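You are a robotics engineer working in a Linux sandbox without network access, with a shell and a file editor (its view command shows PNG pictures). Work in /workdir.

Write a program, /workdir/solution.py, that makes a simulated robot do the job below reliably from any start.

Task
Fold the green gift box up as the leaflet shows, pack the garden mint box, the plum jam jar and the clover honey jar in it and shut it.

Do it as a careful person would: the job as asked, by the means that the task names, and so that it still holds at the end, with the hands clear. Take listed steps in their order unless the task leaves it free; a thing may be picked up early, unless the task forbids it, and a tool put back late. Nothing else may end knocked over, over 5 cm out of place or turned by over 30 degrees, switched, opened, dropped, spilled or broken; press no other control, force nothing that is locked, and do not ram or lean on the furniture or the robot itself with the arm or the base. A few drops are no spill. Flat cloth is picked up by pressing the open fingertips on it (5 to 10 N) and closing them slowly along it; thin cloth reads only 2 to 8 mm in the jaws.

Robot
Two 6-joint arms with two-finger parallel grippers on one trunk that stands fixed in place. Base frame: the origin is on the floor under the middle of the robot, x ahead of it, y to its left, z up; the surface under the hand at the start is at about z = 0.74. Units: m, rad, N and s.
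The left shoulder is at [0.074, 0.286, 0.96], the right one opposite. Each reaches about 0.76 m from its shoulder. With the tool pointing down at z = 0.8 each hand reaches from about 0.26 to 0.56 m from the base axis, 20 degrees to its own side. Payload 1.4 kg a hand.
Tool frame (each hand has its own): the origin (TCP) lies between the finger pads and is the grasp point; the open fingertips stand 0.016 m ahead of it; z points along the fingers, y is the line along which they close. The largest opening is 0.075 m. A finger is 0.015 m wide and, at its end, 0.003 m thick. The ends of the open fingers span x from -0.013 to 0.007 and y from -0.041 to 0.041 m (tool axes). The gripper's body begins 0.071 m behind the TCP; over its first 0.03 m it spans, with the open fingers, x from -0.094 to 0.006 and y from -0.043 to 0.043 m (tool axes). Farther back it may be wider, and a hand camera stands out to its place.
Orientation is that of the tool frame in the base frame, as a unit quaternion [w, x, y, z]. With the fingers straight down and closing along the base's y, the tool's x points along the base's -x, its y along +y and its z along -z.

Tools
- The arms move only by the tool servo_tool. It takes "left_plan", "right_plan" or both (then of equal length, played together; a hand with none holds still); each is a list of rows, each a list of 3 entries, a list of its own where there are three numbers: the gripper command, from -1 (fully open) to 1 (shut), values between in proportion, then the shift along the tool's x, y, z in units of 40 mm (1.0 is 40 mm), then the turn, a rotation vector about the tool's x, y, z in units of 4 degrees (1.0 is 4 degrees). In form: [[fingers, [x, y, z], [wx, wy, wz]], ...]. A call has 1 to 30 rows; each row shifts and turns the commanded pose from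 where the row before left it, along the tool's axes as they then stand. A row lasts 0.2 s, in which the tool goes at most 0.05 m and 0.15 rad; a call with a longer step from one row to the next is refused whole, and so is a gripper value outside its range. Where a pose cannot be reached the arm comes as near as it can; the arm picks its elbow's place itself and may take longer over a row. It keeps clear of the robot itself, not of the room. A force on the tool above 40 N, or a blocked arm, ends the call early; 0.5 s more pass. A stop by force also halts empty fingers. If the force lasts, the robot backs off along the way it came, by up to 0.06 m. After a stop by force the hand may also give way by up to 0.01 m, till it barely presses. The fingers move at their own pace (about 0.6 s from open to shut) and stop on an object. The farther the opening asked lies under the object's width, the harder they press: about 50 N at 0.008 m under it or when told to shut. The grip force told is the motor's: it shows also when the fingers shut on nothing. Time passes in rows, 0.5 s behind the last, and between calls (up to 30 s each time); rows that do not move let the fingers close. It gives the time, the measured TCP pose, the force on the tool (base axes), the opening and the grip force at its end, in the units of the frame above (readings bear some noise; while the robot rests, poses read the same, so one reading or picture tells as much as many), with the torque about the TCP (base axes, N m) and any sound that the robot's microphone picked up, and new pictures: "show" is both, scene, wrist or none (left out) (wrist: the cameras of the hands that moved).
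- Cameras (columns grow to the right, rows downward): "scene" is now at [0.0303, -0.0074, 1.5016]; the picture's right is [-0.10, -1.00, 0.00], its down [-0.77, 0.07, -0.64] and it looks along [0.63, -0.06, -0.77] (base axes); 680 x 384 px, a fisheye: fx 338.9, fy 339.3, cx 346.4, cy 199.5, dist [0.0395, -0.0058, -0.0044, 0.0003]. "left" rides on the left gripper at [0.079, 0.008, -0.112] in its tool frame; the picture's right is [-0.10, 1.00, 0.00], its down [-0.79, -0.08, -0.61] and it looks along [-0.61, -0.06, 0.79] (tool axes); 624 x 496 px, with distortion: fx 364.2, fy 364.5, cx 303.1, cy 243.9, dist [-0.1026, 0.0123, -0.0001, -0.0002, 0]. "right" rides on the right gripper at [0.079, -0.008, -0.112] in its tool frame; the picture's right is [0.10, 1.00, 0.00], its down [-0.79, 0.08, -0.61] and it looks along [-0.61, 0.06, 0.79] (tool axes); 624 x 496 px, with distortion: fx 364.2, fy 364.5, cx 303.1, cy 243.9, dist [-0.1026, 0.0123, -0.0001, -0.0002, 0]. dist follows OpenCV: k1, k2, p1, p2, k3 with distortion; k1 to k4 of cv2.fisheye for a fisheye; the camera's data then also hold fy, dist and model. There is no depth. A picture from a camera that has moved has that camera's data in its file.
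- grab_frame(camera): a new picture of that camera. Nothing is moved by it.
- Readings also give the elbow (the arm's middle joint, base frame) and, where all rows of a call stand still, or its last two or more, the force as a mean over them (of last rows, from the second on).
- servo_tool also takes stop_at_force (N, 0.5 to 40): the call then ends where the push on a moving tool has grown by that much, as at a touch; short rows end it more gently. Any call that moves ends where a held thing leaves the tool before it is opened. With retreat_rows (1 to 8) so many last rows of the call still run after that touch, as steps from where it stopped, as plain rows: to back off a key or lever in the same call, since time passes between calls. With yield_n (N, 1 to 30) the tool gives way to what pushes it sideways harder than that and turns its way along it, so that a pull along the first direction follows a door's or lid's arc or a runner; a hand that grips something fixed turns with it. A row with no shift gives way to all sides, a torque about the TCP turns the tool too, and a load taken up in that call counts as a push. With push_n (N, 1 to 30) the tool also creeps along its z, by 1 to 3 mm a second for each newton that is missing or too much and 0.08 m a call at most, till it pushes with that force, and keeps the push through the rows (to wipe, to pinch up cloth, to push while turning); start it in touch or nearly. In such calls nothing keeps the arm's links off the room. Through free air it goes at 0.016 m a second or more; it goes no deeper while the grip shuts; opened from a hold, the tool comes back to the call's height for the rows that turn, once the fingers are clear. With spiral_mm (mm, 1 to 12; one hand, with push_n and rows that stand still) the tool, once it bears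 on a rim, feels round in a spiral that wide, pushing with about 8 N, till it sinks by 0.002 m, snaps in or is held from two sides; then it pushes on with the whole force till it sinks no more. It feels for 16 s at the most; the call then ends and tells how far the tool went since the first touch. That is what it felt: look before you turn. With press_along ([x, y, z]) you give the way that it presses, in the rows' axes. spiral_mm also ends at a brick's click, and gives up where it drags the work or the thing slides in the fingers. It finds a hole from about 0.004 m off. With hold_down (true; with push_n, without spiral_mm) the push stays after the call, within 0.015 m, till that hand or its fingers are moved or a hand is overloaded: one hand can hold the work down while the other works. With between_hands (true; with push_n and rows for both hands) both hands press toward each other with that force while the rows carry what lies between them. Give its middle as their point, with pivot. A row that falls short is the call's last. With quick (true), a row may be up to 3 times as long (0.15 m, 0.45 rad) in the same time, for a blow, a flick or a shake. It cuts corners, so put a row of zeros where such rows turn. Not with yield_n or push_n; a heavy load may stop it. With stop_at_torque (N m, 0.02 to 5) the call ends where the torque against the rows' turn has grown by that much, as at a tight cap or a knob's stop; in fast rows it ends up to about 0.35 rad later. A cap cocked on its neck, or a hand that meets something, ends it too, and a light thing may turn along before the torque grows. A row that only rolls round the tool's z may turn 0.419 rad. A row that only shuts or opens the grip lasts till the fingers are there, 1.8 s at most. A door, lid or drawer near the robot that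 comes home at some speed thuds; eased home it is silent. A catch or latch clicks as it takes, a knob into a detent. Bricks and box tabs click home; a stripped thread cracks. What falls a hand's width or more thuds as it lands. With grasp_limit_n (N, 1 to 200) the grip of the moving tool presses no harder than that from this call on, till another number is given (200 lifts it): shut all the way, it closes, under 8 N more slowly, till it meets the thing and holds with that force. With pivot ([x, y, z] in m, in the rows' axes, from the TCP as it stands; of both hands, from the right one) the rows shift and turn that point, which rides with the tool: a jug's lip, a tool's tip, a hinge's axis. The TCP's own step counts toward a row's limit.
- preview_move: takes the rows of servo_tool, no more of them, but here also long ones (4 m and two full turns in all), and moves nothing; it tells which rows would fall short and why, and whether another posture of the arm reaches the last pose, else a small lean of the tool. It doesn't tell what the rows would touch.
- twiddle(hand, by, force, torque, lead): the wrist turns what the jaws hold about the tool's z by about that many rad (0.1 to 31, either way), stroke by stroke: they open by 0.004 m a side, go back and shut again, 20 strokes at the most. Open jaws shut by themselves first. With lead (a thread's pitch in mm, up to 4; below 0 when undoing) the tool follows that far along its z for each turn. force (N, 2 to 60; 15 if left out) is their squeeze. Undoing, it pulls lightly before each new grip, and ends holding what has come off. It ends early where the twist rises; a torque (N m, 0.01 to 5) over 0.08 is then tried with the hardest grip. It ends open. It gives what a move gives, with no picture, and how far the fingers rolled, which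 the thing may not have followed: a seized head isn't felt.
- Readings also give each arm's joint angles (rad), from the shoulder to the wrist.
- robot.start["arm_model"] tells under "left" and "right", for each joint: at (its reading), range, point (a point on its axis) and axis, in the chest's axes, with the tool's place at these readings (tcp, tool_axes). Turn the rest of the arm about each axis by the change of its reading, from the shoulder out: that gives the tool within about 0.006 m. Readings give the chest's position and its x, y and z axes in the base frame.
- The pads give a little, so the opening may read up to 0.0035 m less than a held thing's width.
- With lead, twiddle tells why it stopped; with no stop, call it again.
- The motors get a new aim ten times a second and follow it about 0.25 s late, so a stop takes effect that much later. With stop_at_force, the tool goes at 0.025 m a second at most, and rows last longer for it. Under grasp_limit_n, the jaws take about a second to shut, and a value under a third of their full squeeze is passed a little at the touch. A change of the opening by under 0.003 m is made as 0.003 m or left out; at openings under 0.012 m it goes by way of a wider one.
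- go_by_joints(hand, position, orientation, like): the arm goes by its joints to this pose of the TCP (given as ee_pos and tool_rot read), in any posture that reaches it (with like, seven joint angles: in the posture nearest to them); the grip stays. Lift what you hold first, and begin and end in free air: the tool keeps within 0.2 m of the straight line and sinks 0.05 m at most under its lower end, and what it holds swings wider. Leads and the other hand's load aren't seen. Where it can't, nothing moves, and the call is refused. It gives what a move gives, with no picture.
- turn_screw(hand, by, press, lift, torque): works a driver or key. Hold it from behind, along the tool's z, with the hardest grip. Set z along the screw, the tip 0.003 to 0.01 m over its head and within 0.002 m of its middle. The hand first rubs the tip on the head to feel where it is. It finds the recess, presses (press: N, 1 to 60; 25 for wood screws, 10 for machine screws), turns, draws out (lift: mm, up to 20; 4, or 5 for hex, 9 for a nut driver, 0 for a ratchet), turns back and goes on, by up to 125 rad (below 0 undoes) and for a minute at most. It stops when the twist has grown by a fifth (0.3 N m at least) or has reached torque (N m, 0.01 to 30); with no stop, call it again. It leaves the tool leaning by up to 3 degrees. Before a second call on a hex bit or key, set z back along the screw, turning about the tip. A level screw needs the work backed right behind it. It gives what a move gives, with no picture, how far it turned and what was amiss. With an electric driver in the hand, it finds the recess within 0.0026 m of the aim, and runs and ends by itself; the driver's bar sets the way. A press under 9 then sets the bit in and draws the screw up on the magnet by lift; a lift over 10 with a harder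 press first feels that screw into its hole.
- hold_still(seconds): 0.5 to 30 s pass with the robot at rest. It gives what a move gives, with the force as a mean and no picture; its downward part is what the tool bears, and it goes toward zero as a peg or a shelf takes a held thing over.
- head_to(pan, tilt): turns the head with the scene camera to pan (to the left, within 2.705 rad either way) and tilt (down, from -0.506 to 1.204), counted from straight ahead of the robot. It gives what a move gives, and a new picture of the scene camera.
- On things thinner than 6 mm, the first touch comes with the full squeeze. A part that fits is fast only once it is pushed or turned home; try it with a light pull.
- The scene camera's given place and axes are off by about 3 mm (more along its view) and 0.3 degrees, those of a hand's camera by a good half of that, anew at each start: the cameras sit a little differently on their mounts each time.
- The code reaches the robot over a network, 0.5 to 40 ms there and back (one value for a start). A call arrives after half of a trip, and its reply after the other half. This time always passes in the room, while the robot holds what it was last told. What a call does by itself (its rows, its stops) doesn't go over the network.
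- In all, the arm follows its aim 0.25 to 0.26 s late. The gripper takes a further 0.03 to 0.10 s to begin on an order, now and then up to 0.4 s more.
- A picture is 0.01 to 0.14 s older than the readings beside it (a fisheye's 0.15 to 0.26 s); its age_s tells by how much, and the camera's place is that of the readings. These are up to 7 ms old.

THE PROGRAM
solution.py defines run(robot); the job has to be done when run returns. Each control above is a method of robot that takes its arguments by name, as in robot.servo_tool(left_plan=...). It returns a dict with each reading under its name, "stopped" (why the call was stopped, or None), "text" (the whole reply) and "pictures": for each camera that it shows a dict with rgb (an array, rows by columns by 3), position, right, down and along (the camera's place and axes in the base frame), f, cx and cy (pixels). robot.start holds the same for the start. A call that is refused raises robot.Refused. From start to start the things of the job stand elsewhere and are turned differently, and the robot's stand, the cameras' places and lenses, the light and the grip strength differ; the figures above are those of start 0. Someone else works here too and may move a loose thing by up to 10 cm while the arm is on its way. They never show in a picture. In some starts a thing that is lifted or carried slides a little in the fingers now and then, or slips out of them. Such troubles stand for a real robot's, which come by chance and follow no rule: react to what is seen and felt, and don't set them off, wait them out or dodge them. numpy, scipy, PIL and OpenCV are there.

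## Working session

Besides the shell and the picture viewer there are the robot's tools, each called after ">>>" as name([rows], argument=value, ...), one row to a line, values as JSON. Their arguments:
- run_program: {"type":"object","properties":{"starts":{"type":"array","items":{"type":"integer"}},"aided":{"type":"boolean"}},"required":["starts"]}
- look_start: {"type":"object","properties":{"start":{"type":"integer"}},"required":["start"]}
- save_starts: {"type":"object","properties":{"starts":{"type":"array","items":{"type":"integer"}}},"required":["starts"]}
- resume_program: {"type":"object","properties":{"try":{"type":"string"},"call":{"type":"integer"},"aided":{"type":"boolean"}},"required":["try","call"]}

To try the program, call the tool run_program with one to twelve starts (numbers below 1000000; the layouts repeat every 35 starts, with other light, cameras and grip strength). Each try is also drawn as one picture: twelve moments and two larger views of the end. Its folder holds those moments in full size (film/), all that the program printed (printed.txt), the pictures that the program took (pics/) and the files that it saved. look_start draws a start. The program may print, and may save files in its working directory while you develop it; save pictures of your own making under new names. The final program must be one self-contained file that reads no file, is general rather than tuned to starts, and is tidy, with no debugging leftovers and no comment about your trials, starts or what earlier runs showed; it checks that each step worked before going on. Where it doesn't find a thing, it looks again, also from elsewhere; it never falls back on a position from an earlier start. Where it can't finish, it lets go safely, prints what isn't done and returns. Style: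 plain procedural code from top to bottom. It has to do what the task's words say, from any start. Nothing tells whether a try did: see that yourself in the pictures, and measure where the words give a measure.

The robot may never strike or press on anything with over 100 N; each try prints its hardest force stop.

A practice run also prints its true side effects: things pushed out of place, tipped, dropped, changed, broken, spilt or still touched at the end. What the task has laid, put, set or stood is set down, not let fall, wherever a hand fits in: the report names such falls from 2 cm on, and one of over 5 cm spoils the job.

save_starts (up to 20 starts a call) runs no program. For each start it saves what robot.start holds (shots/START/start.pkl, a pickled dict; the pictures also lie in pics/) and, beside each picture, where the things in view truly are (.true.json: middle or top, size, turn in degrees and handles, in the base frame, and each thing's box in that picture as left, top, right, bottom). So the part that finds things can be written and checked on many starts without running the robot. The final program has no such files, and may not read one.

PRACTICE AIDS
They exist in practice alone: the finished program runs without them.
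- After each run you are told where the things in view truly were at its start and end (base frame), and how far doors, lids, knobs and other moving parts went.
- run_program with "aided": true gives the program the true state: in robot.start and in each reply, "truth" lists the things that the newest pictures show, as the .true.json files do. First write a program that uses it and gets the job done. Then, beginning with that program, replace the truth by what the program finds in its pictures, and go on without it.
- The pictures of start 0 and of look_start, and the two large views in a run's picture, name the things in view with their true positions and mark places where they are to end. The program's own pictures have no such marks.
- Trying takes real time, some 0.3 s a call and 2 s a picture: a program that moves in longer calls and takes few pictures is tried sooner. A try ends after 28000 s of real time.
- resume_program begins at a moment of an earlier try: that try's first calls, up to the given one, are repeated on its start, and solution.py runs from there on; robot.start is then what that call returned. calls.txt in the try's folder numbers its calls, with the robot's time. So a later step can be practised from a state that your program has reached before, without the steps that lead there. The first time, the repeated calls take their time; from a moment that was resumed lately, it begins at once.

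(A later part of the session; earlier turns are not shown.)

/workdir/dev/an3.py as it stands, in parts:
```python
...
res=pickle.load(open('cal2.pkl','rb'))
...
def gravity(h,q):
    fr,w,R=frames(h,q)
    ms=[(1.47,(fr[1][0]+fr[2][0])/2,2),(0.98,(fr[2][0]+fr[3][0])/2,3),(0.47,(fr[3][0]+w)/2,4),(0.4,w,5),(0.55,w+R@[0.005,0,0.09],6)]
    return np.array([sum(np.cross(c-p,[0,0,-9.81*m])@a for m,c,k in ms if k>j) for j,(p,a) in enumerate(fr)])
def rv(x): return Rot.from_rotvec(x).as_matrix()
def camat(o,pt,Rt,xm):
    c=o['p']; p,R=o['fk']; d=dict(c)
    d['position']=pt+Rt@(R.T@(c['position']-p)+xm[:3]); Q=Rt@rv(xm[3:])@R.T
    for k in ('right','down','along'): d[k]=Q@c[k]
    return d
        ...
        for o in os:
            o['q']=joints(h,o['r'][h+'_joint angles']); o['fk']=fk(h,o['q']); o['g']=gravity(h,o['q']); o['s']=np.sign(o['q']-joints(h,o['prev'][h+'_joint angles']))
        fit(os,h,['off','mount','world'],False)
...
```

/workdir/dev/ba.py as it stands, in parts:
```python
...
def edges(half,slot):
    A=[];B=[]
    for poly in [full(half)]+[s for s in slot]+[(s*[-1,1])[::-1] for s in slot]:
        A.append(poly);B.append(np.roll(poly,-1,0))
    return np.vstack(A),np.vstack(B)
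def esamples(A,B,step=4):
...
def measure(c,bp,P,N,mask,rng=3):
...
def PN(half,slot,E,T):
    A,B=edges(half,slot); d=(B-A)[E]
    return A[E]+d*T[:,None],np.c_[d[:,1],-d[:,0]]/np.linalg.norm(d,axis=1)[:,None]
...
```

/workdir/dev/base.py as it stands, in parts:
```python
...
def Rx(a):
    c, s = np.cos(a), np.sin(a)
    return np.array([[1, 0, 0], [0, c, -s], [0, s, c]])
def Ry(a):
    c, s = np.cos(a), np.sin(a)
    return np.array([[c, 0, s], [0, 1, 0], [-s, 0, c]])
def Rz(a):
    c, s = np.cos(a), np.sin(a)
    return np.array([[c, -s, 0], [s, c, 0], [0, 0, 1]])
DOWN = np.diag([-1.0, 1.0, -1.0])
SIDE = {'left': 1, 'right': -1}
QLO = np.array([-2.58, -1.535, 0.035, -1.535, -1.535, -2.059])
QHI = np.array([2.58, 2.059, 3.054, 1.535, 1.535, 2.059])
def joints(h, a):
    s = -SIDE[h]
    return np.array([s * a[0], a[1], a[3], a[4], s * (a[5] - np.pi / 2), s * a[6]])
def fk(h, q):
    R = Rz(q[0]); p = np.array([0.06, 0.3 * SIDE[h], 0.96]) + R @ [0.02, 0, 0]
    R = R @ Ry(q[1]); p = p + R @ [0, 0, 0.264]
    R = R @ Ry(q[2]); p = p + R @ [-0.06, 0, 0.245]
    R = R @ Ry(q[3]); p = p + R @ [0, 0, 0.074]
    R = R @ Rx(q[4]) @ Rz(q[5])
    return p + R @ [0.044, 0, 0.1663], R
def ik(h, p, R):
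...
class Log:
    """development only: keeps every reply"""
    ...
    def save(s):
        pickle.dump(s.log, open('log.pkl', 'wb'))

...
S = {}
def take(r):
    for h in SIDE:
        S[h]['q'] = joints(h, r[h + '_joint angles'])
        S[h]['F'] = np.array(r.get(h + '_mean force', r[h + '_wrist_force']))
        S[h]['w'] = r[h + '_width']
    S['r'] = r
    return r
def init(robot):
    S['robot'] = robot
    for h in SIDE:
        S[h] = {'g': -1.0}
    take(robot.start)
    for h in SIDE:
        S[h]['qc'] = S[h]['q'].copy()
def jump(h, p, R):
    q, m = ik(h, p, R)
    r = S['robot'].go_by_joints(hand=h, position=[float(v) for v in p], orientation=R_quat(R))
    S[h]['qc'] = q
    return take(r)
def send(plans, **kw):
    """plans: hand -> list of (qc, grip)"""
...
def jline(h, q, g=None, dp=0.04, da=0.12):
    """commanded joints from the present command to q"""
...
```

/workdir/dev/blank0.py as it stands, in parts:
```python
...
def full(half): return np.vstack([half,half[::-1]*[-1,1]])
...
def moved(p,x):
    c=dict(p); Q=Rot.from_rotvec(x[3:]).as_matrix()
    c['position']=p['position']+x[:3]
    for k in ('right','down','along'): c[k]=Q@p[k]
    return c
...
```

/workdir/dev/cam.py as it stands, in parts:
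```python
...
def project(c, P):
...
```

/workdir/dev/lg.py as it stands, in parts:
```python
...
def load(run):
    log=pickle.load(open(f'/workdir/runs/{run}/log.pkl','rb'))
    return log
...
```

```bash
cd /workdir/dev; cat > an4.py <<'E'
from an3 import *
import copy
half=np.array([[10.0, -121.3], [94, -121.6], [124.2, -118.5], [147.7, -104.8], [147.7, -64.0], [98.0, -62.5], [98.0, -61.5], [160.0, -61.5], [160.0, -57], [227.9, -54], [228.0, 54], [160.0, 57], [160.0, 61.5], [98.0, 61.5], [98.0, 62.5], [148.2, 64.0], [148.3, 105.6], [123.4, 119.5], [97.2, 121.2], [84.7, 125.4], [103.5, 132.3], [116.7, 143.0], [130.3, 160.1], [139.5, 176.2], [139.3, 212.7], [84.6, 232.3], [81.3, 236.0], [80.8, 277.7], [75.3, 288.1], [64.6, 294.1]])
slot=[np.array(s) for s in [[[86.9, 19.5], [86.9, 44.5], [92.4, 44.5], [92.4, 19.5]], [[86.9, -44.5], [86.9, -19.5], [92.4, -19.5], [92.4, -44.5]]]]
E,T=esamples(*edges(half,slot))
terms=['off','comp','back','gsign','base','mount','lens']
sizes=dict(off=6,comp=6,back=6,mount=6,base=6,gsign=6,lens=4)
sig=dict(off=0.05,comp=0.01,back=0.005,mount=np.r_[[0.002]*3,[0.003]*3],base=np.r_[[0.008]*3,0.01,0.01,0.01],gsign=0.005,lens=np.array([2,2,2,0.005]))
def un(x):
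    d={};i=0
    for t in terms: d[t]=x[i:i+sizes[t]]*sig[t]; i+=sizes[t]
    return d
def cam(o,d):
    h=o['h']
    q=o['q']+d['off']+d['comp']*o['g']+d['back']*o['s']+d['gsign']*np.tanh(o['g']/0.1)
    p,R=fk(h,q); b=np.array([0.06,0.3*SIDE[h],0.9])
    Q=rv(d['base'][3:]); c=camat(o,Q@(p-b)+b+d['base'][:3],Q@R,d['mount'])
    c['f']=c['f']+d['lens'][0];c['fy']=c['fy']+d['lens'][0];c['cx']=c['cx']+d['lens'][1];c['cy']=c['cy']+d['lens'][2];c['dist']=c['dist']+[d['lens'][3],0,0,0,0]
    return c
sets=[]
for run,(bp,out) in res.items():
    for h in SIDE:
        os=[o for o in out if o['h']==h]
        for o in os:
            o['q']=joints(h,o['r'][h+'_joint angles']); o['fk']=fk(h,o['q']); o['g']=gravity(h,o['q']); o['s']=np.sign(o['q']-joints(h,o['prev'][h+'_joint angles'])); o['c']=moved(o['p'],o['x'])
        sets.append(dict(bp=bp,os=os,x=np.zeros(40),h=h))
for it in range(6):
    P,N=PN(half,slot,E,T)
    dP=[]
    def g(x):
        return half+x[:half.size].reshape(-1,2),[s+[x[-4],x[-3]*np.sign(s[0,1])]+(s-s.mean(0))*x[-2:]*0.1 for s in slot]
    n=half.size+4
    D=np.array([((PN(*g(np.eye(n)[i]*1e-3),E,T)[0]-P)*N).sum(1)*1e3 for i in range(n)]).T
    H=np.eye(n+160)*1.0; H[:n,:n]*=0.5; b=np.zeros(n+160); allr=[]
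    for k,st in enumerate(sets):
        bp=st['bp']; W=np.c_[P/1000,np.full(len(P),0.003)]@bp[1].T+bp[0]; Nw=np.c_[N,N[:,0]*0]@bp[1].T
        sl=slice(n+40*k,n+40*k+40); b[sl]+=st['x']
        for o in st['os']:
            ok,tg,nn=measure(o['c'],bp,P,N,o['mask'],rng=4 if it<3 else 3)
            f=lambda x,W=W:((project(cam(o,un(x)),W[ok])-tg[ok])*nn[ok]).sum(1)
            r=f(st['x']); J=np.zeros((len(r),n+160))
            J[:,sl]=np.array([(f(st['x']+1e-4*e)-r)/1e-4 for e in np.eye(40)]).T
            J[:,:n]=(f(st['x'],W+Nw*0.001)-r)[:,None]*D[ok]*(it>1)
            w=0.3/(1+(r/(20 if it==0 else 2 if it==1 else 1))**2)
            H+=J.T@(J*w[:,None]); b+=J.T@(r*w); allr.append(r)
    dx=-np.linalg.solve(H,b)
    half,slot=g(dx[:n])
    for k,st in enumerate(sets):
        st['x']+=dx[n+40*k:n+40*k+40]
        if it>0:
            for o in st['os']: o['c']=cam(o,un(st['x']))
    print(it,np.median(np.abs(np.concatenate(allr))),np.abs(dx[:n]).max())
print(half.round(1).tolist(),[s.round(1).tolist() for s in slot])
for st in sets:
    d=un(st['x']); print(st['h'])
    for t in terms: print('    ',t,d[t] if t=='lens' else np.degrees(d[t]).round(2) if t not in('mount','base') else np.r_[d[t][:3]*1000,np.degrees(d[t][3:])].round(2))
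E
time python3 an4.py
```

```text
0 8.851246064857758 0.0
1 0.7560901063786298 0.0
2 0.6594049864437025 4.117998303264959
3 0.3450672616080151 1.7999027334167674
4 0.3143110270056044 1.1196540678479805
5 0.30674743596074794 0.4979159982681062
[[10.0, -120.6], [86.5, -120.6], [125.7, -116.1], [149.4, -102.8], [149.3, -64.0], [98.0, -62.5], [98.0, -61.5], [160.0, -61.5], [159.9, -55.4], [228.5, -52.0], [228.4, 53.9], [160.0, 57.3], [160.0, 61.5], [98.0, 61.5], [98.0, 62.5], [149.0, 64.0], [149.4, 104.6], [124.4, 118.6], [97.2, 120.2], [86.8, 124.3], [105.7, 132.0], [118.3, 142.4], [131.7, 159.4], [140.6, 175.0], [140.3, 211.4], [84.4, 231.8], [82.5, 236.0], [81.6, 277.8], [75.3, 288.0], [64.1, 293.6]] [[[88.8, 19.5], [88.8, 44.5], [94.2, 44.5], [94.2, 19.5]], [[88.8, -44.5], [88.8, -19.5], [94.2, -19.5], [94.2, -44.5]]]
left
     off [ 0.14 -0.54  0.25 -0.84  1.15  1.69]
     comp [ 0.    0.07 -0.1   0.34 -0.14  0.17]
     back [-0.1  -0.05 -0.03 -0.07 -0.11 -0.11]
     gsign [ 0.   -0.01  0.    0.13  0.11  0.42]
     base [-3.48  0.93 -3.9   0.36 -0.63  0.01]
     mount [ 1.69  0.74 -0.61  0.11 -0.32 -0.01]
     lens [ 1.738 -0.522  1.078 -0.001]
right
     off [ 0.6   0.43 -0.33  2.91  2.8   0.2 ]
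     comp [0.   0.03 0.08 0.4  0.88 0.08]
     back [-0.15 -0.1  -0.03 -0.09 -0.11 -0.1 ]
     gsign [ 0.    0.   -0.    0.05  0.04  0.19]
     base [11.25  1.9  -0.58  0.52 -0.36  0.02]
     mount [-1.7  -0.61  2.25 -0.07 -0.12  0.03]
     lens [-0.274 -1.152 -0.068 -0.001]
left
     off [ 0.41 -1.29  1.19 -2.18  1.44 -1.97]
     comp [ 0.    0.08 -0.2   0.54 -0.34  0.1 ]
     back [-0.14 -0.05 -0.02 -0.09 -0.13 -0.11]
     gsign [ 0.   -0.01  0.01  0.06  0.13  0.24]
     base [-7.56  2.31 -3.75  0.43 -0.39  0.02]
     mount [-0.24  1.74 -0.57  0.01 -0.27 -0.04]
     lens [ 0.788 -0.465  0.324 -0.   ]
right
     off [ 0.38 -0.5   0.64 -1.37  2.04  0.08]
     comp [ 0.    0.05  0.06  0.08 -0.29  0.07]
     back [-0.16 -0.06 -0.02 -0.08 -0.06 -0.1 ]
     gsign [ 0.   -0.    0.01  0.1   0.09  0.17]
     base [-0.48  4.08 -0.75 -0.38 -0.67  0.02]
     mount [-2.32  0.64 -0.38 -0.14  0.04 -0.01]
     lens [-0.422 -0.753 -0.893  0.   ]
real	0m6.560s
user	0m11.766s
sys	0m1.085s
```

```bash
cd /workdir/dev
cat > motion.py <<'E'

# ---- true pose of a hand
def rv(x):
    return Rot.from_rotvec(x).as_matrix()
def frames(h,q):
    R=Rz(q[0]); p=np.array([0.06,0.3*SIDE[h],0.96]); P=[p]; A=[R[:,2]]; p=p+R@[0.02,0,0]
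    for j,link in ((1,[0,0,0.264]),(2,[-0.06,0,0.245]),(3,[0,0,0.074])):
        P.append(p); A.append(R[:,1]); R=R@Ry(q[j]); p=p+R@link
    P.append(p); A.append(R[:,0]); R=R@Rx(q[4]); P.append(p); A.append(R[:,2]); R=R@Rz(q[5])
    return np.array(P),np.array(A),R
def gravity(h,q):
    P,A,R=frames(h,q); w=P[5]
    C=np.array([(P[1]+P[2])/2,(P[2]+P[3])/2,(P[3]+w)/2,w,w+R@[0.005,0,0.09]]); m=np.array([1.47,0.98,0.47,0.4,0.55])*9.81
    out=np.zeros(6)
    for j in range(1,6):
        d=((C[j-1:]-P[j])*m[j-1:,None]).sum(0); out[j]=-d[1]*A[j,0]+d[0]*A[j,1]
    return out
def true_pose(h,q,s=None):
    c=S[h]['cal']; g=gravity(h,q)
    q=q+c['off']+c['comp']*g+c['gsign']*np.tanh(g/0.1)+(0 if s is None else c['back']*s)
    p,R=fk(h,q); b=np.array([0.06,0.3*SIDE[h],0.9]); Q=rv(c['base'][3:])
    return Q@(p-b)+b+c['base'][:3],Q@R
def read_for(h,p,R):
    c=S[h]['cal']; b=np.array([0.06,0.3*SIDE[h],0.9]); Q=rv(c['base'][3:])
    q,m=ik(h,Q.T@(p-b-c['base'][:3])+b,Q.T@R); g=gravity(h,q)
    return q-c['off']-c['comp']*g-c['gsign']*np.tanh(g/0.1),m
TIP=np.array([0.0,0,0.016])
KP=np.array([80,80,80,20,10,10.])
DEAD=np.array([0.009,0.022,0.018,0.018,0.016,0.016])
def tip(h):
    p,R=true_pose(h,S[h]['q']); return p+R@TIP,R
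def gw(w): return float(np.clip(1-2*w/0.075,-1,1))
def path(h,keys,speed=0.1):
    """keys: (tip position, R, width[, force]) -> list of (q, grip, force)"""
    p0,R0=S[h].get('aim') or tip(h); w0=(1-S[h]['g'])*0.0375; F0=S[h].get('Fa',np.zeros(3)); out=[]
    for k in keys:
        p,R,w=k[:3]; p=np.asarray(p,float); F=np.asarray(k[3],float) if len(k)>3 else np.zeros(3); w=w0 if w is None else w
        v=Rot.from_matrix(R0.T@R).as_rotvec()
        n=int(max(1,np.ceil(np.linalg.norm(p-p0)/(speed*0.2)),np.ceil(np.linalg.norm(v)/min(0.08,speed*1.2)),np.ceil(abs(w-w0)/(speed*0.2)),np.ceil(np.linalg.norm(F-F0)/5)))
        for i in range(1,n+1):
            t=i/n; Ri=R0@rv(v*t); pi=p0+(p-p0)*t
            q,m=read_for(h,pi-Ri@TIP,Ri)
            if m<0: print('UNREACHABLE',h,pi.round(3),q.round(2))
            out.append((q,gw(w0+(w-w0)*t),F0+(F-F0)*t,pi))
        p0,R0,w0,F0=p,R,w,F
    S[h]['aim']=(p0,R0); S[h]['Fa']=F0
    return out
def commands(h,pth):
    qe=S[h]['q'].copy(); lead=S[h].get('lead',np.zeros(6)).copy(); out=[]
    for q,g,F,pt in pth:
        d=q-qe; go=np.abs(d)>0.002
        lead=np.where(go,np.sign(d)*DEAD,lead); qe=np.where(go,q,qe)
        P,A,R=frames(h,q); push=np.cross(A,pt-P)@F/KP
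        qc=np.clip(q+lead+push,QLO,QHI)
        qprev=out[-1][0] if out else S[h]['qc']
        a,b=fk(h,qprev),fk(h,qc)
        n=int(np.ceil(max(np.linalg.norm(a[0]-b[0])/0.048,Rot.from_matrix(a[1].T@b[1]).magnitude()/0.145,1e-9)))
        out+=[(qprev+(qc-qprev)*(i+1)/n,g) for i in range(n)]
    S[h]['lead']=lead
    return out
def move(speed=0.1,rest=1,**hands):
    plans={h:commands(h,path(h,k,speed)) for h,k in hands.items()}
    n=max(len(v) for v in plans.values())
    return send({h:v+[v[-1]]*(n-len(v)+rest) for h,v in plans.items()})
def travel(h,p,R,w=None):
    q,m=read_for(h,np.asarray(p)-R@TIP,R)
    if m<0: print('UNREACHABLE',h,p,q.round(2))
    S[h]['lead']=DEAD*np.sign(q-S[h]['q']); S[h]['aim']=(np.asarray(p,float),R); S[h]['Fa']=np.zeros(3)
    pl=jline(h,q+S[h]['lead'],None if w is None else gw(w))
    return send({h:pl+[pl[-1]]})
def B(x,y,z):
    return S['box'][0]+S['box'][1]@np.array([x,y,z])/1000
def BR(yaw,ty=0,tx=0):
    """tool down, its x at yaw (deg, box frame), then leaned about the box's x (tx) and y (ty)"""
    return S['box'][1]@Rx(np.radians(tx))@Ry(np.radians(ty))@Rz(np.radians(yaw))@np.diag([1.,-1,-1])
def where(h,t=''):
    p,R=tip(h); Q=S['box'][1]
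    print(t,h[0],((p-S['box'][0])@Q*1000).round(1),'z',(R[:,2]@Q).round(2),'F',(S[h]['F']@Q).round(1),'w',round(S[h]['w']*1000,1),S['r'][h+'_gripper_force'],*[l for l in S['r']['text'].split('\n') if 'ound' in l])
SHORT={'front wall':'F','back wall':'B','lid':'lid','tuck flap':'tuck'}
def truth(cams=('scene',),t='',set_box=False):
    th={}
    for c in cams:
        r=S['robot'].grab_frame(camera=c)
        for x in r.get('truth',[]): th[x['name'].replace('green gift box','').strip()]=x
    a={SHORT.get(k,''.join(w[0] for w in k.split())):round(v['now']) for k,v in th.items() if 'now' in v}
    b=th.get('')
    print('  T',t,'#%d'%S['robot'].n,b and (b['centre'],b['yaw'],b['tilt']),' '.join('%s=%d'%kv for kv in sorted(a.items())))
    if set_box and b: S['box']=(np.array([*b['centre'][:2],0.74]),Rz(np.radians(b['yaw'])))
    return a
def cal5():
    D=np.radians
    mk=lambda off,comp,back,gs,base:dict(off=D(off),comp=D(comp),back=D(back),gsign=D(gs),base=np.r_[np.array(base[:3])/1000,D(base[3:])])
    S['left']['cal']=mk([0.14,-0.54,0.25,-0.84,1.15,1.69],[0,.07,-.1,.34,-.14,.17],[-.1,-.05,-.03,-.07,-.11,-.11],[0,-.01,0,.13,.11,.42],[-4.4,.8,-3.9,.36,-.63,.01])
    S['right']['cal']=mk([.6,.43,-.33,2.91,2.8,.2],[0,.03,.08,.4,.88,.08],[-.15,-.1,-.03,-.09,-.11,-.1],[0,0,0,.05,.04,.19],[10.3,1.8,-.58,.52,-.36,.02])
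    S['box']=(np.array([0.359,0.138,0.74]),Rz(np.radians(-82)))
np.set_printoptions(suppress=True,linewidth=200)
def run(robot):
    robot=Log(robot)
    init(robot)
    try: main(robot)
    finally:
        robot.save(); print('.'*3000)
E
cat > e3.py <<'E'
def main(robot):
    cal5()
    jump('right',[0.25,-0.35,0.95],DOWN); jump('left',[0.33,0.2,0.95],DOWN)
    take(robot.head_to(pan=0.3,tilt=1.1))
    # observer
    R=BR(90)
    travel('right',B(260,-90,110),BR(0,ty=35),0.075)
    R=BR(180)
    travel('left',B(-40,-30,60),R,0)
    # probe stiffness on the base
    move(left=[(B(-40,-30,10),R,0)]); where('left','above')
    for z in (6,4,2,0,-3,-6,-10,-15,-20):
        move(left=[(B(-40,-30,z),R,0)],speed=0.03,rest=2); where('left',z)
    move(left=[(B(-40,-30,30),R,0)]); where('left','up')
    move(left=[(B(-40,-89,30),R,0.075)]); where('left','over')
    R=BR(180,tx=2)
    move(left=[(B(-40,-89,5),R,0.075)],speed=0.05); where('left','near')
    move(left=[(B(-40,-89,1.5),R,0.075,[0,0,-8])],speed=0.03); where('left','press')
    truth(('scene','right','left'))
    for w in (0.070,0.066,0.062):
        move(left=[(B(-40,-51.5-w*500,1.5),R,w,[0,0,-8])],speed=0.03,rest=3); where('left','close')
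    truth(('scene','right'))
    for a in (5,10,20):
        R=BR(180,tx=2-a); c=B(-40,-51.5,3)
        move(left=[(c+S['box'][1]@Rx(np.radians(2-a))@[0,-0.031,0],R,0.062,[0,0,-6])],speed=0.03,rest=2); where('left','tilt')
        truth(('scene','right'))
    move(left=[(S['left']['aim'][0],R,0.075)],speed=0.05); move(left=[(B(-40,-89,80),R,0.075)])
    truth(('scene','right'))
E
cat > mk <<'E'
#!/bin/sh
cd /workdir/dev; cat base.py motion.py "$@" > ../solution.py; python3 -m py_compile ../solution.py
E
chmod +x mk; ./mk e3.py
cat > sh.py <<'E'
import sys,glob,cv2,numpy as np,os,re
# usage: sh.py run cam cols scale [first last]
run=sorted(glob.glob('/workdir/runs/'+sys.argv[1]+'*'))[-1]
cams=sys.argv[2].split(','); n=int(sys.argv[3]); k=float(sys.argv[4])
fs=sorted([f for f in glob.glob(run+'/pics/*.png') if any(f.endswith(c+'.png') for c in cams)],key=lambda f:int(os.path.basename(f).split('_')[0]))
num=lambda f:int(os.path.basename(f).split('_')[0])
if len(sys.argv)>5:
    if ',' in sys.argv[5]: fs=[f for f in fs if str(num(f)) in sys.argv[5].split(',')]
    else: fs=[f for f in fs if int(sys.argv[5])<=num(f)<=int(sys.argv[6])]
ims=[]
for f in fs:
    im=cv2.imread(f)
    if 'scene' in f:
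        x,y,w=[int(v) for v in os.environ.get('CROP','160,90,370').split(',')]
        im=cv2.resize(im[y:y+int(w*496/624),x:x+w],(624,496),interpolation=cv2.INTER_CUBIC)
    else: im=im[::-1,::-1]
    im=cv2.resize((255*(im/255.)**0.75).astype(np.uint8),None,fx=k,fy=k,interpolation=cv2.INTER_AREA if k<1 else cv2.INTER_CUBIC)
    cv2.putText(im,os.path.basename(f)[:-4],(4,16),0,0.55,(0,255,255),1); ims.append(im)
while len(ims)%n: ims.append(ims[0]*0)
cv2.imwrite('/workdir/dev/t.jpg',np.vstack([np.hstack(ims[i:i+n]) for i in range(0,len(ims),n)]))
E
cat > pr <<'E'
#!/bin/sh
for d in $(ls -d /workdir/runs/$1*); do echo "== $d"; grep -v '^\.\.\.\.' $d/printed.txt | sed 's/  */ /g; s/\[ /[/g; s/ \]/]/g' | cut -c1-${W:-220}; done
E
chmod +x pr
```

```text
(no output)
```

>>> run_program(starts=[5], aided=true)

```text
start 5: the program ran to its end; ended at 39 s after 40 calls; force stops 0; side effects: none; picture: runs/006_start5/film.png
truly, at the start (base frame, m): green gift box middle [0.359, 0.138, 0.741], turned -82.0 degrees; garden mint box middle [0.359, -0.195, 0.758], turned 62.0 degrees; green gift box inside top [0.363, 0.138, 0.743], turned -82.0 degrees; plum jam jar middle [0.505, -0.274, 0.764], turned 62.0 degrees; clover honey jar middle [0.432, -0.234, 0.764], turned 62.0 degrees; green gift box front wall middle [0.27, 0.125, 0.741], turned to 0.0 degrees (shut 90.0, open 0.0); green gift box right front ear middle [0.288, 0.005, 0.741], turned to -0.0 degrees (shut 90.0, open 0.0); green gift box right outer wall middle [0.378, 0.009, 0.741], turned to -0.0 degrees (shut 90.0, open 0.0); green gift box right wall top middle [0.383, -0.026, 0.741], turned to 0.0 degrees (shut 90.0, open 0.0); green gift box back wall middle [0.449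, 0.151, 0.741], turned to -0.0 degrees (shut 90.0, open 0.0); preserves tray middle [0.43, -0.233, 0.745], turned 62.0 degrees; green gift box right back ear middle [0.465, 0.03, 0.741], turned to 0.0 degrees (shut 90.0, open 0.0); green gift box right inner wall middle [0.388, -0.06, 0.741], turned to 0.0 degrees (shut 90.0, open 0.0); green gift box left front ear middle [0.253, 0.245, 0.741], turned to -0.0 degrees (shut 90.0, open 0.0); green gift box left outer wall middle [0.34, 0.266, 0.741], turned to -0.0 degrees (shut 90.0, open 0.0); green gift box left back ear middle [0.43, 0.27, 0.741], turned to 0.0 degrees (shut 90.0, open 0.0)
truly, at the end (base frame, m): green gift box middle [0.367, 0.137, 0.742], turned -82.0 degrees; garden mint box middle [0.359, -0.195, 0.758], turned 62.0 degrees; green gift box inside top [0.371, 0.138, 0.743], turned -82.0 degrees; plum jam jar middle [0.505, -0.274, 0.764], turned 62.0 degrees; green gift box front wall middle [0.278, 0.124, 0.742], turned to 0.4 degrees (shut 90.0, open 0.0); green gift box left front ear middle [0.261, 0.244, 0.742], turned to 0.0 degrees (shut 90.0, open 0.0); green gift box left outer wall middle [0.348, 0.266, 0.742], turned to 0.0 degrees (shut 90.0, open 0.0); green gift box right inner wall middle [0.396, -0.06, 0.742], turned to 0.0 degrees (shut 90.0, open 0.0); green gift box left wall top middle [0.343, 0.3, 0.742], turned to 0.0 degrees (shut 90.0, open 0.0); green gift box right wall top middle [0.391, -0.026, 0.742], turned to -0.0 degrees (shut 90.0, open 0.0); green gift box right front ear middle [0.297, 0.004, 0.742], turned to 0.0 degrees (shut 90.0, open 0.0); preserves tray middle [0.43, -0.233, 0.745], turned 62.0 degrees; green gift box left inner wall middle [0.338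, 0.334, 0.742], turned to -0.0 degrees (shut 90.0, open 0.0); green gift box right outer wall middle [0.386, 0.009, 0.742], turned to 0.0 degrees (shut 90.0, open 0.0); green gift box back wall middle [0.457, 0.151, 0.742], turned to -0.0 degrees (shut 90.0, open 0.0); green gift box left back ear middle [0.437, 0.27, 0.742], turned to 0.0 degrees (shut 90.0, open 0.0)
truly, parts that move: green gift box front wall turns from 90 (shut) to 0 (open) degrees: 0 at the start, 0 to 0.4 on the way, 0.4 at the end; green gift box right front ear turns from 90 (shut) to 0 (open) degrees: -0 at the start, -0 to -0 on the way, 0 at the end; green gift box right outer wall turns from 90 (shut) to 0 (open) degrees: -0 at the start, -0 to -0 on the way, 0 at the end; green gift box right wall top turns from 90 (shut) to 0 (open) degrees: 0 at the start, 0 to 0 on the way, -0 at the end; green gift box back wall turns from 90 (shut) to 0 (open) degrees: -0 at the start, -0 to -0 on the way, -0 at the end; green gift box right back ear turns from 90 (shut) to 0 (open) degrees: 0 at the start, 0 to 0 on the way, 0 at the end; green gift box right inner wall turns from 90 (shut) to 0 (open) degrees: 0 at the start, 0 to 0 on the way, 0 at the end; green gift box left front ear turns from 90 (shut) to 0 (open) degrees: -0 at the start, -0 to -0 on the way, 0 at the end
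................................................................................................................................................................................................................................................................................................................................................................................................................................................................................................................................................................................................................................................................................................................................................................................................................................................................................................................................................................................................................................................................................................................................................................................................................................................................................................................................................................................................................................................................................................................................................................................................................................................................................................................................................................................................................................................................................................................................................................................................................................................................................................................................................................................................................................................................................................................................................................................................................................................................................................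...................................................................................................
```

```bash
cd /workdir/dev; ./pr 006; python3 sh.py 006 left,right 3 0.8 20 40
```

```text
== /workdir/runs/006_start5
above l [-41.2 -34.1 8.2] z [-0.01 -0.01 -1.] F [0.5 0. 0.6] w 0.0 37.6
6 l [-40.7 -29.7 5.9] z [-0. 0. -1.] F [-1.1 -1.9 1.2] w 0.0 38.3
4 l [-39.8 -28.6 4.] z [0. 0. -1.] F [-1.2 -1.9 1.1] w 0.0 37.4
2 l [-39.8 -30.8 2.1] z [0. 0. -1.] F [0.2 0.1 1.2] w 0.0 37.6
0 l [-40.5 -28.4 0.6] z [-0. -0. -1.] F [-1.2 -1.7 1.5] w 0.0 38.6
-3 l [-39.2 -28.6 0.9] z [-0.01 0.01 -1.] F [1.1 0.2 7.4] w 0.0 37.7
-6 l [-40.1 -28.4 0.2] z [-0.01 0.01 -1.] F [1.7 -0.7 10.7] w 0.0 37.6
-10 l [-40.1 -28.4 0.2] z [-0.01 0.01 -1.] F [1.8 -0.8 14.5] w 0.0 38.3
-15 l [-40. -28.3 0.2] z [-0. 0.01 -1.] F [1.3 -1.6 18.] w 0.0 38.2
-20 l [-40.3 -28.6 -0.4] z [-0.01 0.01 -1.] F [1.2 -2.1 21.1] w 0.0 37.8
up l [-40.5 -27.2 30.3] z [-0. 0. -1.] F [1.4 0.3 -1.8] w 0.0 37.5
over l [-42.3 -89.9 28.3] z [-0.01 -0.01 -1.] F [0.8 1.7 -1.] w 75.0 0.0
near l [-42.8 -92. 2.8] z [-0. 0.03 -1.] F [-0.8 0.2 1.5] w 75.0 0.0
press l [-43.1 -93.2 -0.6] z [-0.01 0.02 -1.] F [-1.3 -1.1 6.7] w 74.8 0.1
 T #22 ([0.359, 0.137, 0.741], -82.0, 0) B=0 F=0 lbe=0 lfe=0 liw=0 low=0 lwt=0 rfe=0 riw=0 row=0 rwt=0
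close l [-44. -90.4 -0.6] z [-0.02 0.02 -1.] F [-0.7 -4.5 8.5] w 69.6 0.0
close l [-42.9 -89.3 -0.3] z [-0.01 0.02 -1.] F [0. -2.4 5.3] w 65.6 0.2
close l [-42.7 -85.6 -0.2] z [-0. 0.03 -1.] F [0.1 -1.6 1.2] w 61.6 0.4
 T #27 ([0.364, 0.137, 0.742], -82.0, 0) B=0 F=0 lbe=0 lfe=0 liw=0 low=0 lwt=0 rfe=0 riw=0 row=0 rwt=0
tilt l [-42.4 -84.8 2.3] z [-0.01 -0.06 -1.] F [-1.1 -2.5 4.6] w 61.6 0.1
 T #30 ([0.366, 0.137, 0.742], -82.0, 0) B=0 F=0 lbe=0 lfe=0 liw=0 low=0 lwt=0 rfe=0 riw=0 row=0 rwt=0
tilt l [-42.4 -84.7 5.3] z [-0.01 -0.15 -0.99] F [-1.1 -2.5 5.] w 61.6 0.0
 T #33 ([0.366, 0.137, 0.742], -82.0, 0) B=0 F=0 lbe=0 lfe=0 liw=0 low=0 lwt=0 rfe=0 riw=0 row=0 rwt=0
tilt l [-43. -83.2 11.6] z [-0.01 -0.32 -0.95] F [-0.5 -2.5 5.] w 61.4 0.1
 T #36 ([0.366, 0.137, 0.742], -82.0, 0) B=0 F=0 lbe=0 lfe=0 liw=0 low=0 lwt=0 rfe=0 riw=0 row=0 rwt=0
 T #40 ([0.367, 0.137, 0.742], -82.0, 0) B=0 F=0 lbe=0 lfe=0 liw=0 low=0 lwt=0 rfe=0 riw=0 row=0 rwt=0
```

View /workdir/dev/t.jpg

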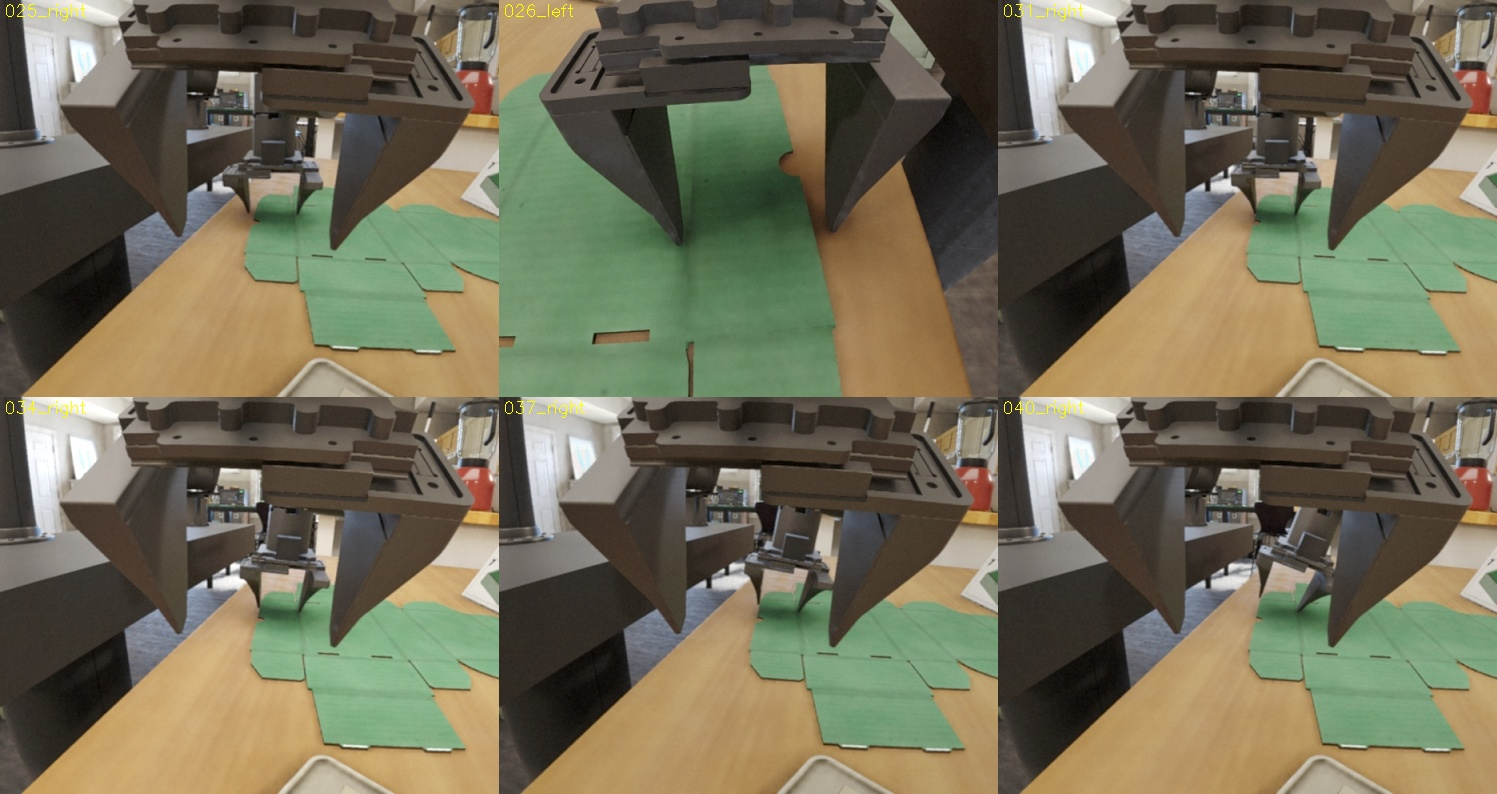

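```bash
cd /workdir/dev; python3 - <<'E'
s=open('motion.py').read()
s=s.replace("""        lead=np.where(go,np.sign(d)*DEAD,lead); qe=np.where(go,q,qe)
""","""        if np.any(F):
            lead=DEAD*np.tanh((q-qp)/0.008); qe=q.copy()
        else:
            lead=np.where(go,np.sign(d)*DEAD,lead); qe=np.where(go,q,qe)
        qp=q
""").replace("out=[]\n    for q,g,F,pt in pth:","out=[]; qp=S[h].get('qp',qe)\n    for q,g,F,pt in pth:").replace("    S[h]['lead']=lead\n","    S[h]['lead']=lead; S[h]['qp']=qp\n")
s=s.replace("def move(speed=0.1,rest=1,**hands):","def move(speed=0.1,rest=1,kw={},**hands):").replace("for h,v in plans.items()})","for h,v in plans.items()},**kw)")
s=s.replace("[-4.4,.8,-3.9,","[-4.4,.8,-1.5,")
s=s.replace("""    try: main(robot)
    finally:
        robot.save(); print('.'*3000)""","""    import sys,traceback
    old=sys.stdout; sys.stdout=open('out.txt','w')
    try: main(robot)
    except Exception: traceback.print_exc(file=sys.stdout); traceback.print_exc(file=old)
    finally:
        robot.save(); sys.stdout.close(); sys.stdout=old""")
s=s.replace("n=int(max(1,np.ceil(np.linalg.norm(p-p0)/(speed*0.2)),np.ceil(np.linalg.norm(v)/min(0.08,speed*1.2)),np.ceil(abs(w-w0)/(speed*0.2)),","n=int(max(1,np.ceil(np.linalg.norm(p-p0)/(speed*0.2)),np.ceil(np.linalg.norm(v)/min(0.08,speed*1.2)),")
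open('motion.py','w').write(s)
E
sed -i 's/printed.txt/out.txt/' pr
cat > e4.py <<'E'
def main(robot):
    cal5()
    jump('right',[0.25,-0.35,0.95],DOWN); jump('left',[0.33,0.2,0.95],DOWN)
    take(robot.head_to(pan=0.3,tilt=1.1))
    travel('right',B(220,-70,60),BR(0,ty=45),0.075)
    def pose(y,a,z=3,w=0.075,F=None):
        # inner finger tip at (y,z), hand leaned by a towards the inside
        k=(B(-40,y,z)+S['box'][1]@Rx(np.radians(-a))@[0,-w/2,0],BR(180,tx=-a),w)
        return k if F is None else k+([0,0,-F],)
    travel('left',*pose(-60,-8,50))
    move(left=[pose(-60,-8,16)]); where('left','near')
    move(left=[pose(-60,-8,10.5,F=3)],speed=0.03); where('left','table')
    move(left=[pose(-45,-8,10.5,F=3)],speed=0.03); where('left','slid')
    truth(('scene','left'),set_box=True)
    y=((tip('left')[0]-S['box'][0])@S['box'][1])[1]*1000+37.5
    move(left=[pose(y,-2,3,F=3),pose(y,-1,3,F=15)],speed=0.03); where('left','press')
    truth(('right','left'))
    k=pose(y,-1,3,F=15)
    move(left=[(k[0],k[1],0.0,k[3])],rest=4,kw=dict(grasp_limit_n=6)); where('left','squeeze')
    truth(('right','left'))
    for a in (4,10,20,30):
        k=pose(y,a,3,w=S['left']['w'],F=15)
        move(left=[(k[0],k[1],0.0,k[3])],speed=0.03,rest=2); where('left','tilt')
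        truth(('scene','right'))
    move(left=[(S['left']['aim'][0],S['left']['aim'][1],0.075)],speed=0.05,rest=3); move(left=[(B(-40,-89,90),BR(180),0.075)])
    truth(('scene','right'))
    robot.hold_still(seconds=10)
    truth(('scene',))
E
./mk e4.py
```

```text
(no output)
```

>>> run_program(starts=[5], aided=true)

```text
start 5: the program ran to its end; ended at 39 s after 34 calls; force stops 0; side effects: none; picture: runs/007_start5/film.png
truly, at the start (base frame, m): green gift box middle [0.359, 0.138, 0.741], turned -82.0 degrees; garden mint box middle [0.359, -0.195, 0.758], turned 62.0 degrees; green gift box inside top [0.363, 0.138, 0.743], turned -82.0 degrees; plum jam jar middle [0.505, -0.274, 0.764], turned 62.0 degrees; clover honey jar middle [0.432, -0.234, 0.764], turned 62.0 degrees; green gift box front wall middle [0.27, 0.125, 0.741], turned to 0.0 degrees (shut 90.0, open 0.0); green gift box right front ear middle [0.288, 0.005, 0.741], turned to -0.0 degrees (shut 90.0, open 0.0); green gift box right outer wall middle [0.378, 0.009, 0.741], turned to -0.0 degrees (shut 90.0, open 0.0); green gift box right wall top middle [0.383, -0.026, 0.741], turned to 0.0 degrees (shut 90.0, open 0.0); green gift box back wall middle [0.449, 0.151, 0.741], turned to -0.0 degrees (shut 90.0, open 0.0); preserves tray middle [0.43, -0.233, 0.745], turned 62.0 degrees; green gift box right back ear middle [0.465, 0.03, 0.741], turned to 0.0 degrees (shut 90.0, open 0.0); green gift box right inner wall middle [0.388, -0.06, 0.741], turned to 0.0 degrees (shut 90.0, open 0.0); green gift box left front ear middle [0.253, 0.245, 0.741], turned to -0.0 degrees (shut 90.0, open 0.0); green gift box left outer wall middle [0.34, 0.266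, 0.741], turned to -0.0 degrees (shut 90.0, open 0.0); green gift box left back ear middle [0.43, 0.27, 0.741], turned to 0.0 degrees (shut 90.0, open 0.0)
truly, at the end (base frame, m): green gift box middle [0.357, 0.137, 0.742], turned -82.0 degrees; garden mint box middle [0.359, -0.195, 0.758], turned 62.0 degrees; green gift box inside top [0.361, 0.137, 0.743], turned -82.0 degrees; plum jam jar middle [0.505, -0.274, 0.764], turned 62.0 degrees; green gift box right inner wall middle [0.386, -0.06, 0.742], turned to -0.0 degrees (shut 90.0, open 0.0); green gift box front wall middle [0.268, 0.124, 0.747], turned to 10.3 degrees (shut 90.0, open 0.0); green gift box right wall top middle [0.381, -0.026, 0.742], turned to 0.0 degrees (shut 90.0, open 0.0); green gift box right front ear middle [0.287, 0.004, 0.747], turned to 0.0 degrees (shut 90.0, open 0.0); green gift box left front ear middle [0.252, 0.244, 0.747], turned to 0.0 degrees (shut 90.0, open 0.0); green gift box right outer wall middle [0.376, 0.008, 0.742], turned to 0.0 degrees (shut 90.0, open 0.0); green gift box left outer wall middle [0.338, 0.265, 0.742], turned to 0.0 degrees (shut 90.0, open 0.0); preserves tray middle [0.43, -0.233, 0.745], turned 62.0 degrees; green gift box left wall top middle [0.333, 0.3, 0.742], turned to -0.0 degrees (shut 90.0, open 0.0); green gift box right back ear middle [0.463, 0.03, 0.742], turned to 0.0 degrees (shut 90.0, open 0.0); green gift box left inner wall middle [0.328, 0.334, 0.742], turned to -0.0 degrees (shut 90.0, open 0.0); green gift box back wall middle [0.447, 0.15, 0.742], turned to -0.0 degrees (shut 90.0, open 0.0)
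truly, parts that move: green gift box front wall turns from 90 (shut) to 0 (open) degrees: 0 at the start, 0 to 32.4 on the way, 10.3 at the end; green gift box right front ear turns from 90 (shut) to 0 (open) degrees: -0 at the start, -0 to -0 on the way, 0 at the end; green gift box right outer wall turns from 90 (shut) to 0 (open) degrees: -0 at the start, -0 to -0 on the way, 0 at the end; green gift box right wall top turns from 90 (shut) to 0 (open) degrees: 0 at the start, 0 to 0 on the way, 0 at the end; green gift box back wall turns from 90 (shut) to 0 (open) degrees: -0 at the start, -0 to -0 on the way, -0 at the end; green gift box right back ear turns from 90 (shut) to 0 (open) degrees: 0 at the start, 0 to 0 on the way, 0 at the end; green gift box right inner wall turns from 90 (shut) to 0 (open) degrees: 0 at the start, 0 to 0 on the way, -0 at the end; green gift box left front ear turns from 90 (shut) to 0 (open) degrees: -0 at the start, -0 to -0 on the way, 0 at the end
```

```bash
cd /workdir/dev; ./pr 007; python3 sh.py 007 left,right 4 0.7 5 60
```

```text
== /workdir/runs/007_start5
near l [-43.7 -100.2 8.7] z [-0.01 0.13 -0.99] F [0. -0.4 1.] w 75.0 0.1
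table l [-44.5 -100.8 4.9] z [-0.01 0.13 -0.99] F [-1.2 -0.6 9.8] w 74.8 0.1
slid l [-45.1 -98.6 3.1] z [-0.01 0.08 -1.] F [-1.2 -4.8 5.1] w 75.0 0.1
 T #10 ([0.359, 0.138, 0.741], -82.0, 0) B=0 F=0 lfe=0 liw=0 low=0 lwt=0 rbe=0 rfe=0 riw=0 row=0 rwt=0
press l [-44.8 -100.5 1.2] z [-0.02 0.02 -1.] F [-0. -3.2 11.7] w 74.8 0.1
 T #13 ([0.359, 0.138, 0.742], -82.0, 0) B=0 F=0 lbe=0 lfe=0 liw=0 low=0 lwt=0 rfe=0 riw=0 row=0 rwt=0
squeeze l [-43.9 -95.8 1.2] z [-0.02 0.04 -1.] F [-0.6 -0.4 9.7] w 58.2 5.7
 T #16 ([0.357, 0.137, 0.742], -82.0, 0) B=0 F=0 lbe=0 lfe=0 liw=0 low=0 lwt=0 rfe=0 riw=0 row=0 rwt=0
tilt l [-43.9 -94.9 5.] z [-0.02 -0.08 -1.] F [0.3 -4.2 15.1] w 58.2 4.9
 T #19 ([0.357, 0.137, 0.742], -82.0, 0) B=0 F=7 lbe=0 lfe=0 liw=0 low=0 lwt=0 rfe=0 riw=0 row=0 rwt=0
tilt l [-43.3 -93.5 8.7] z [-0.02 -0.18 -0.98] F [0.2 -3.9 14.7] w 58.0 5.2
 T #22 ([0.357, 0.137, 0.742], -82.0, 0) B=0 F=12 lbe=0 lfe=0 liw=0 low=0 lwt=0 rfe=0 riw=0 row=0 rwt=0
tilt l [-43.5 -91.8 14.] z [-0.03 -0.35 -0.94] F [0. -4. 14.] w 58.0 5.5
 T #25 ([0.357, 0.137, 0.742], -82.0, 0) B=0 F=22 lbe=0 lfe=0 liw=0 low=0 lwt=0 rfe=0 riw=0 row=0 rwt=0
tilt l [-43.4 -88.6 19.3] z [-0.03 -0.51 -0.86] F [0.2 -3.1 13.4] w 58.0 4.7
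 T #28 ([0.357, 0.137, 0.741], -82.0, 0) B=0 F=32 lbe=0 lfe=0 liw=0 low=0 lwt=0 rfe=0 riw=0 row=0 rwt=0
 T #32 ([0.357, 0.137, 0.742], -82.0, 0) B=0 F=10 lfe=0 liw=0 low=0 lwt=0 rbe=0 rfe=0 riw=0 row=0 rwt=0
 T #34 ([0.357, 0.137, 0.742], -82.0, 0) B=0 F=10 lfe=0 liw=0 low=0 lwt=0 rbe=0 rfe=0 riw=0 row=0 rwt=0
```

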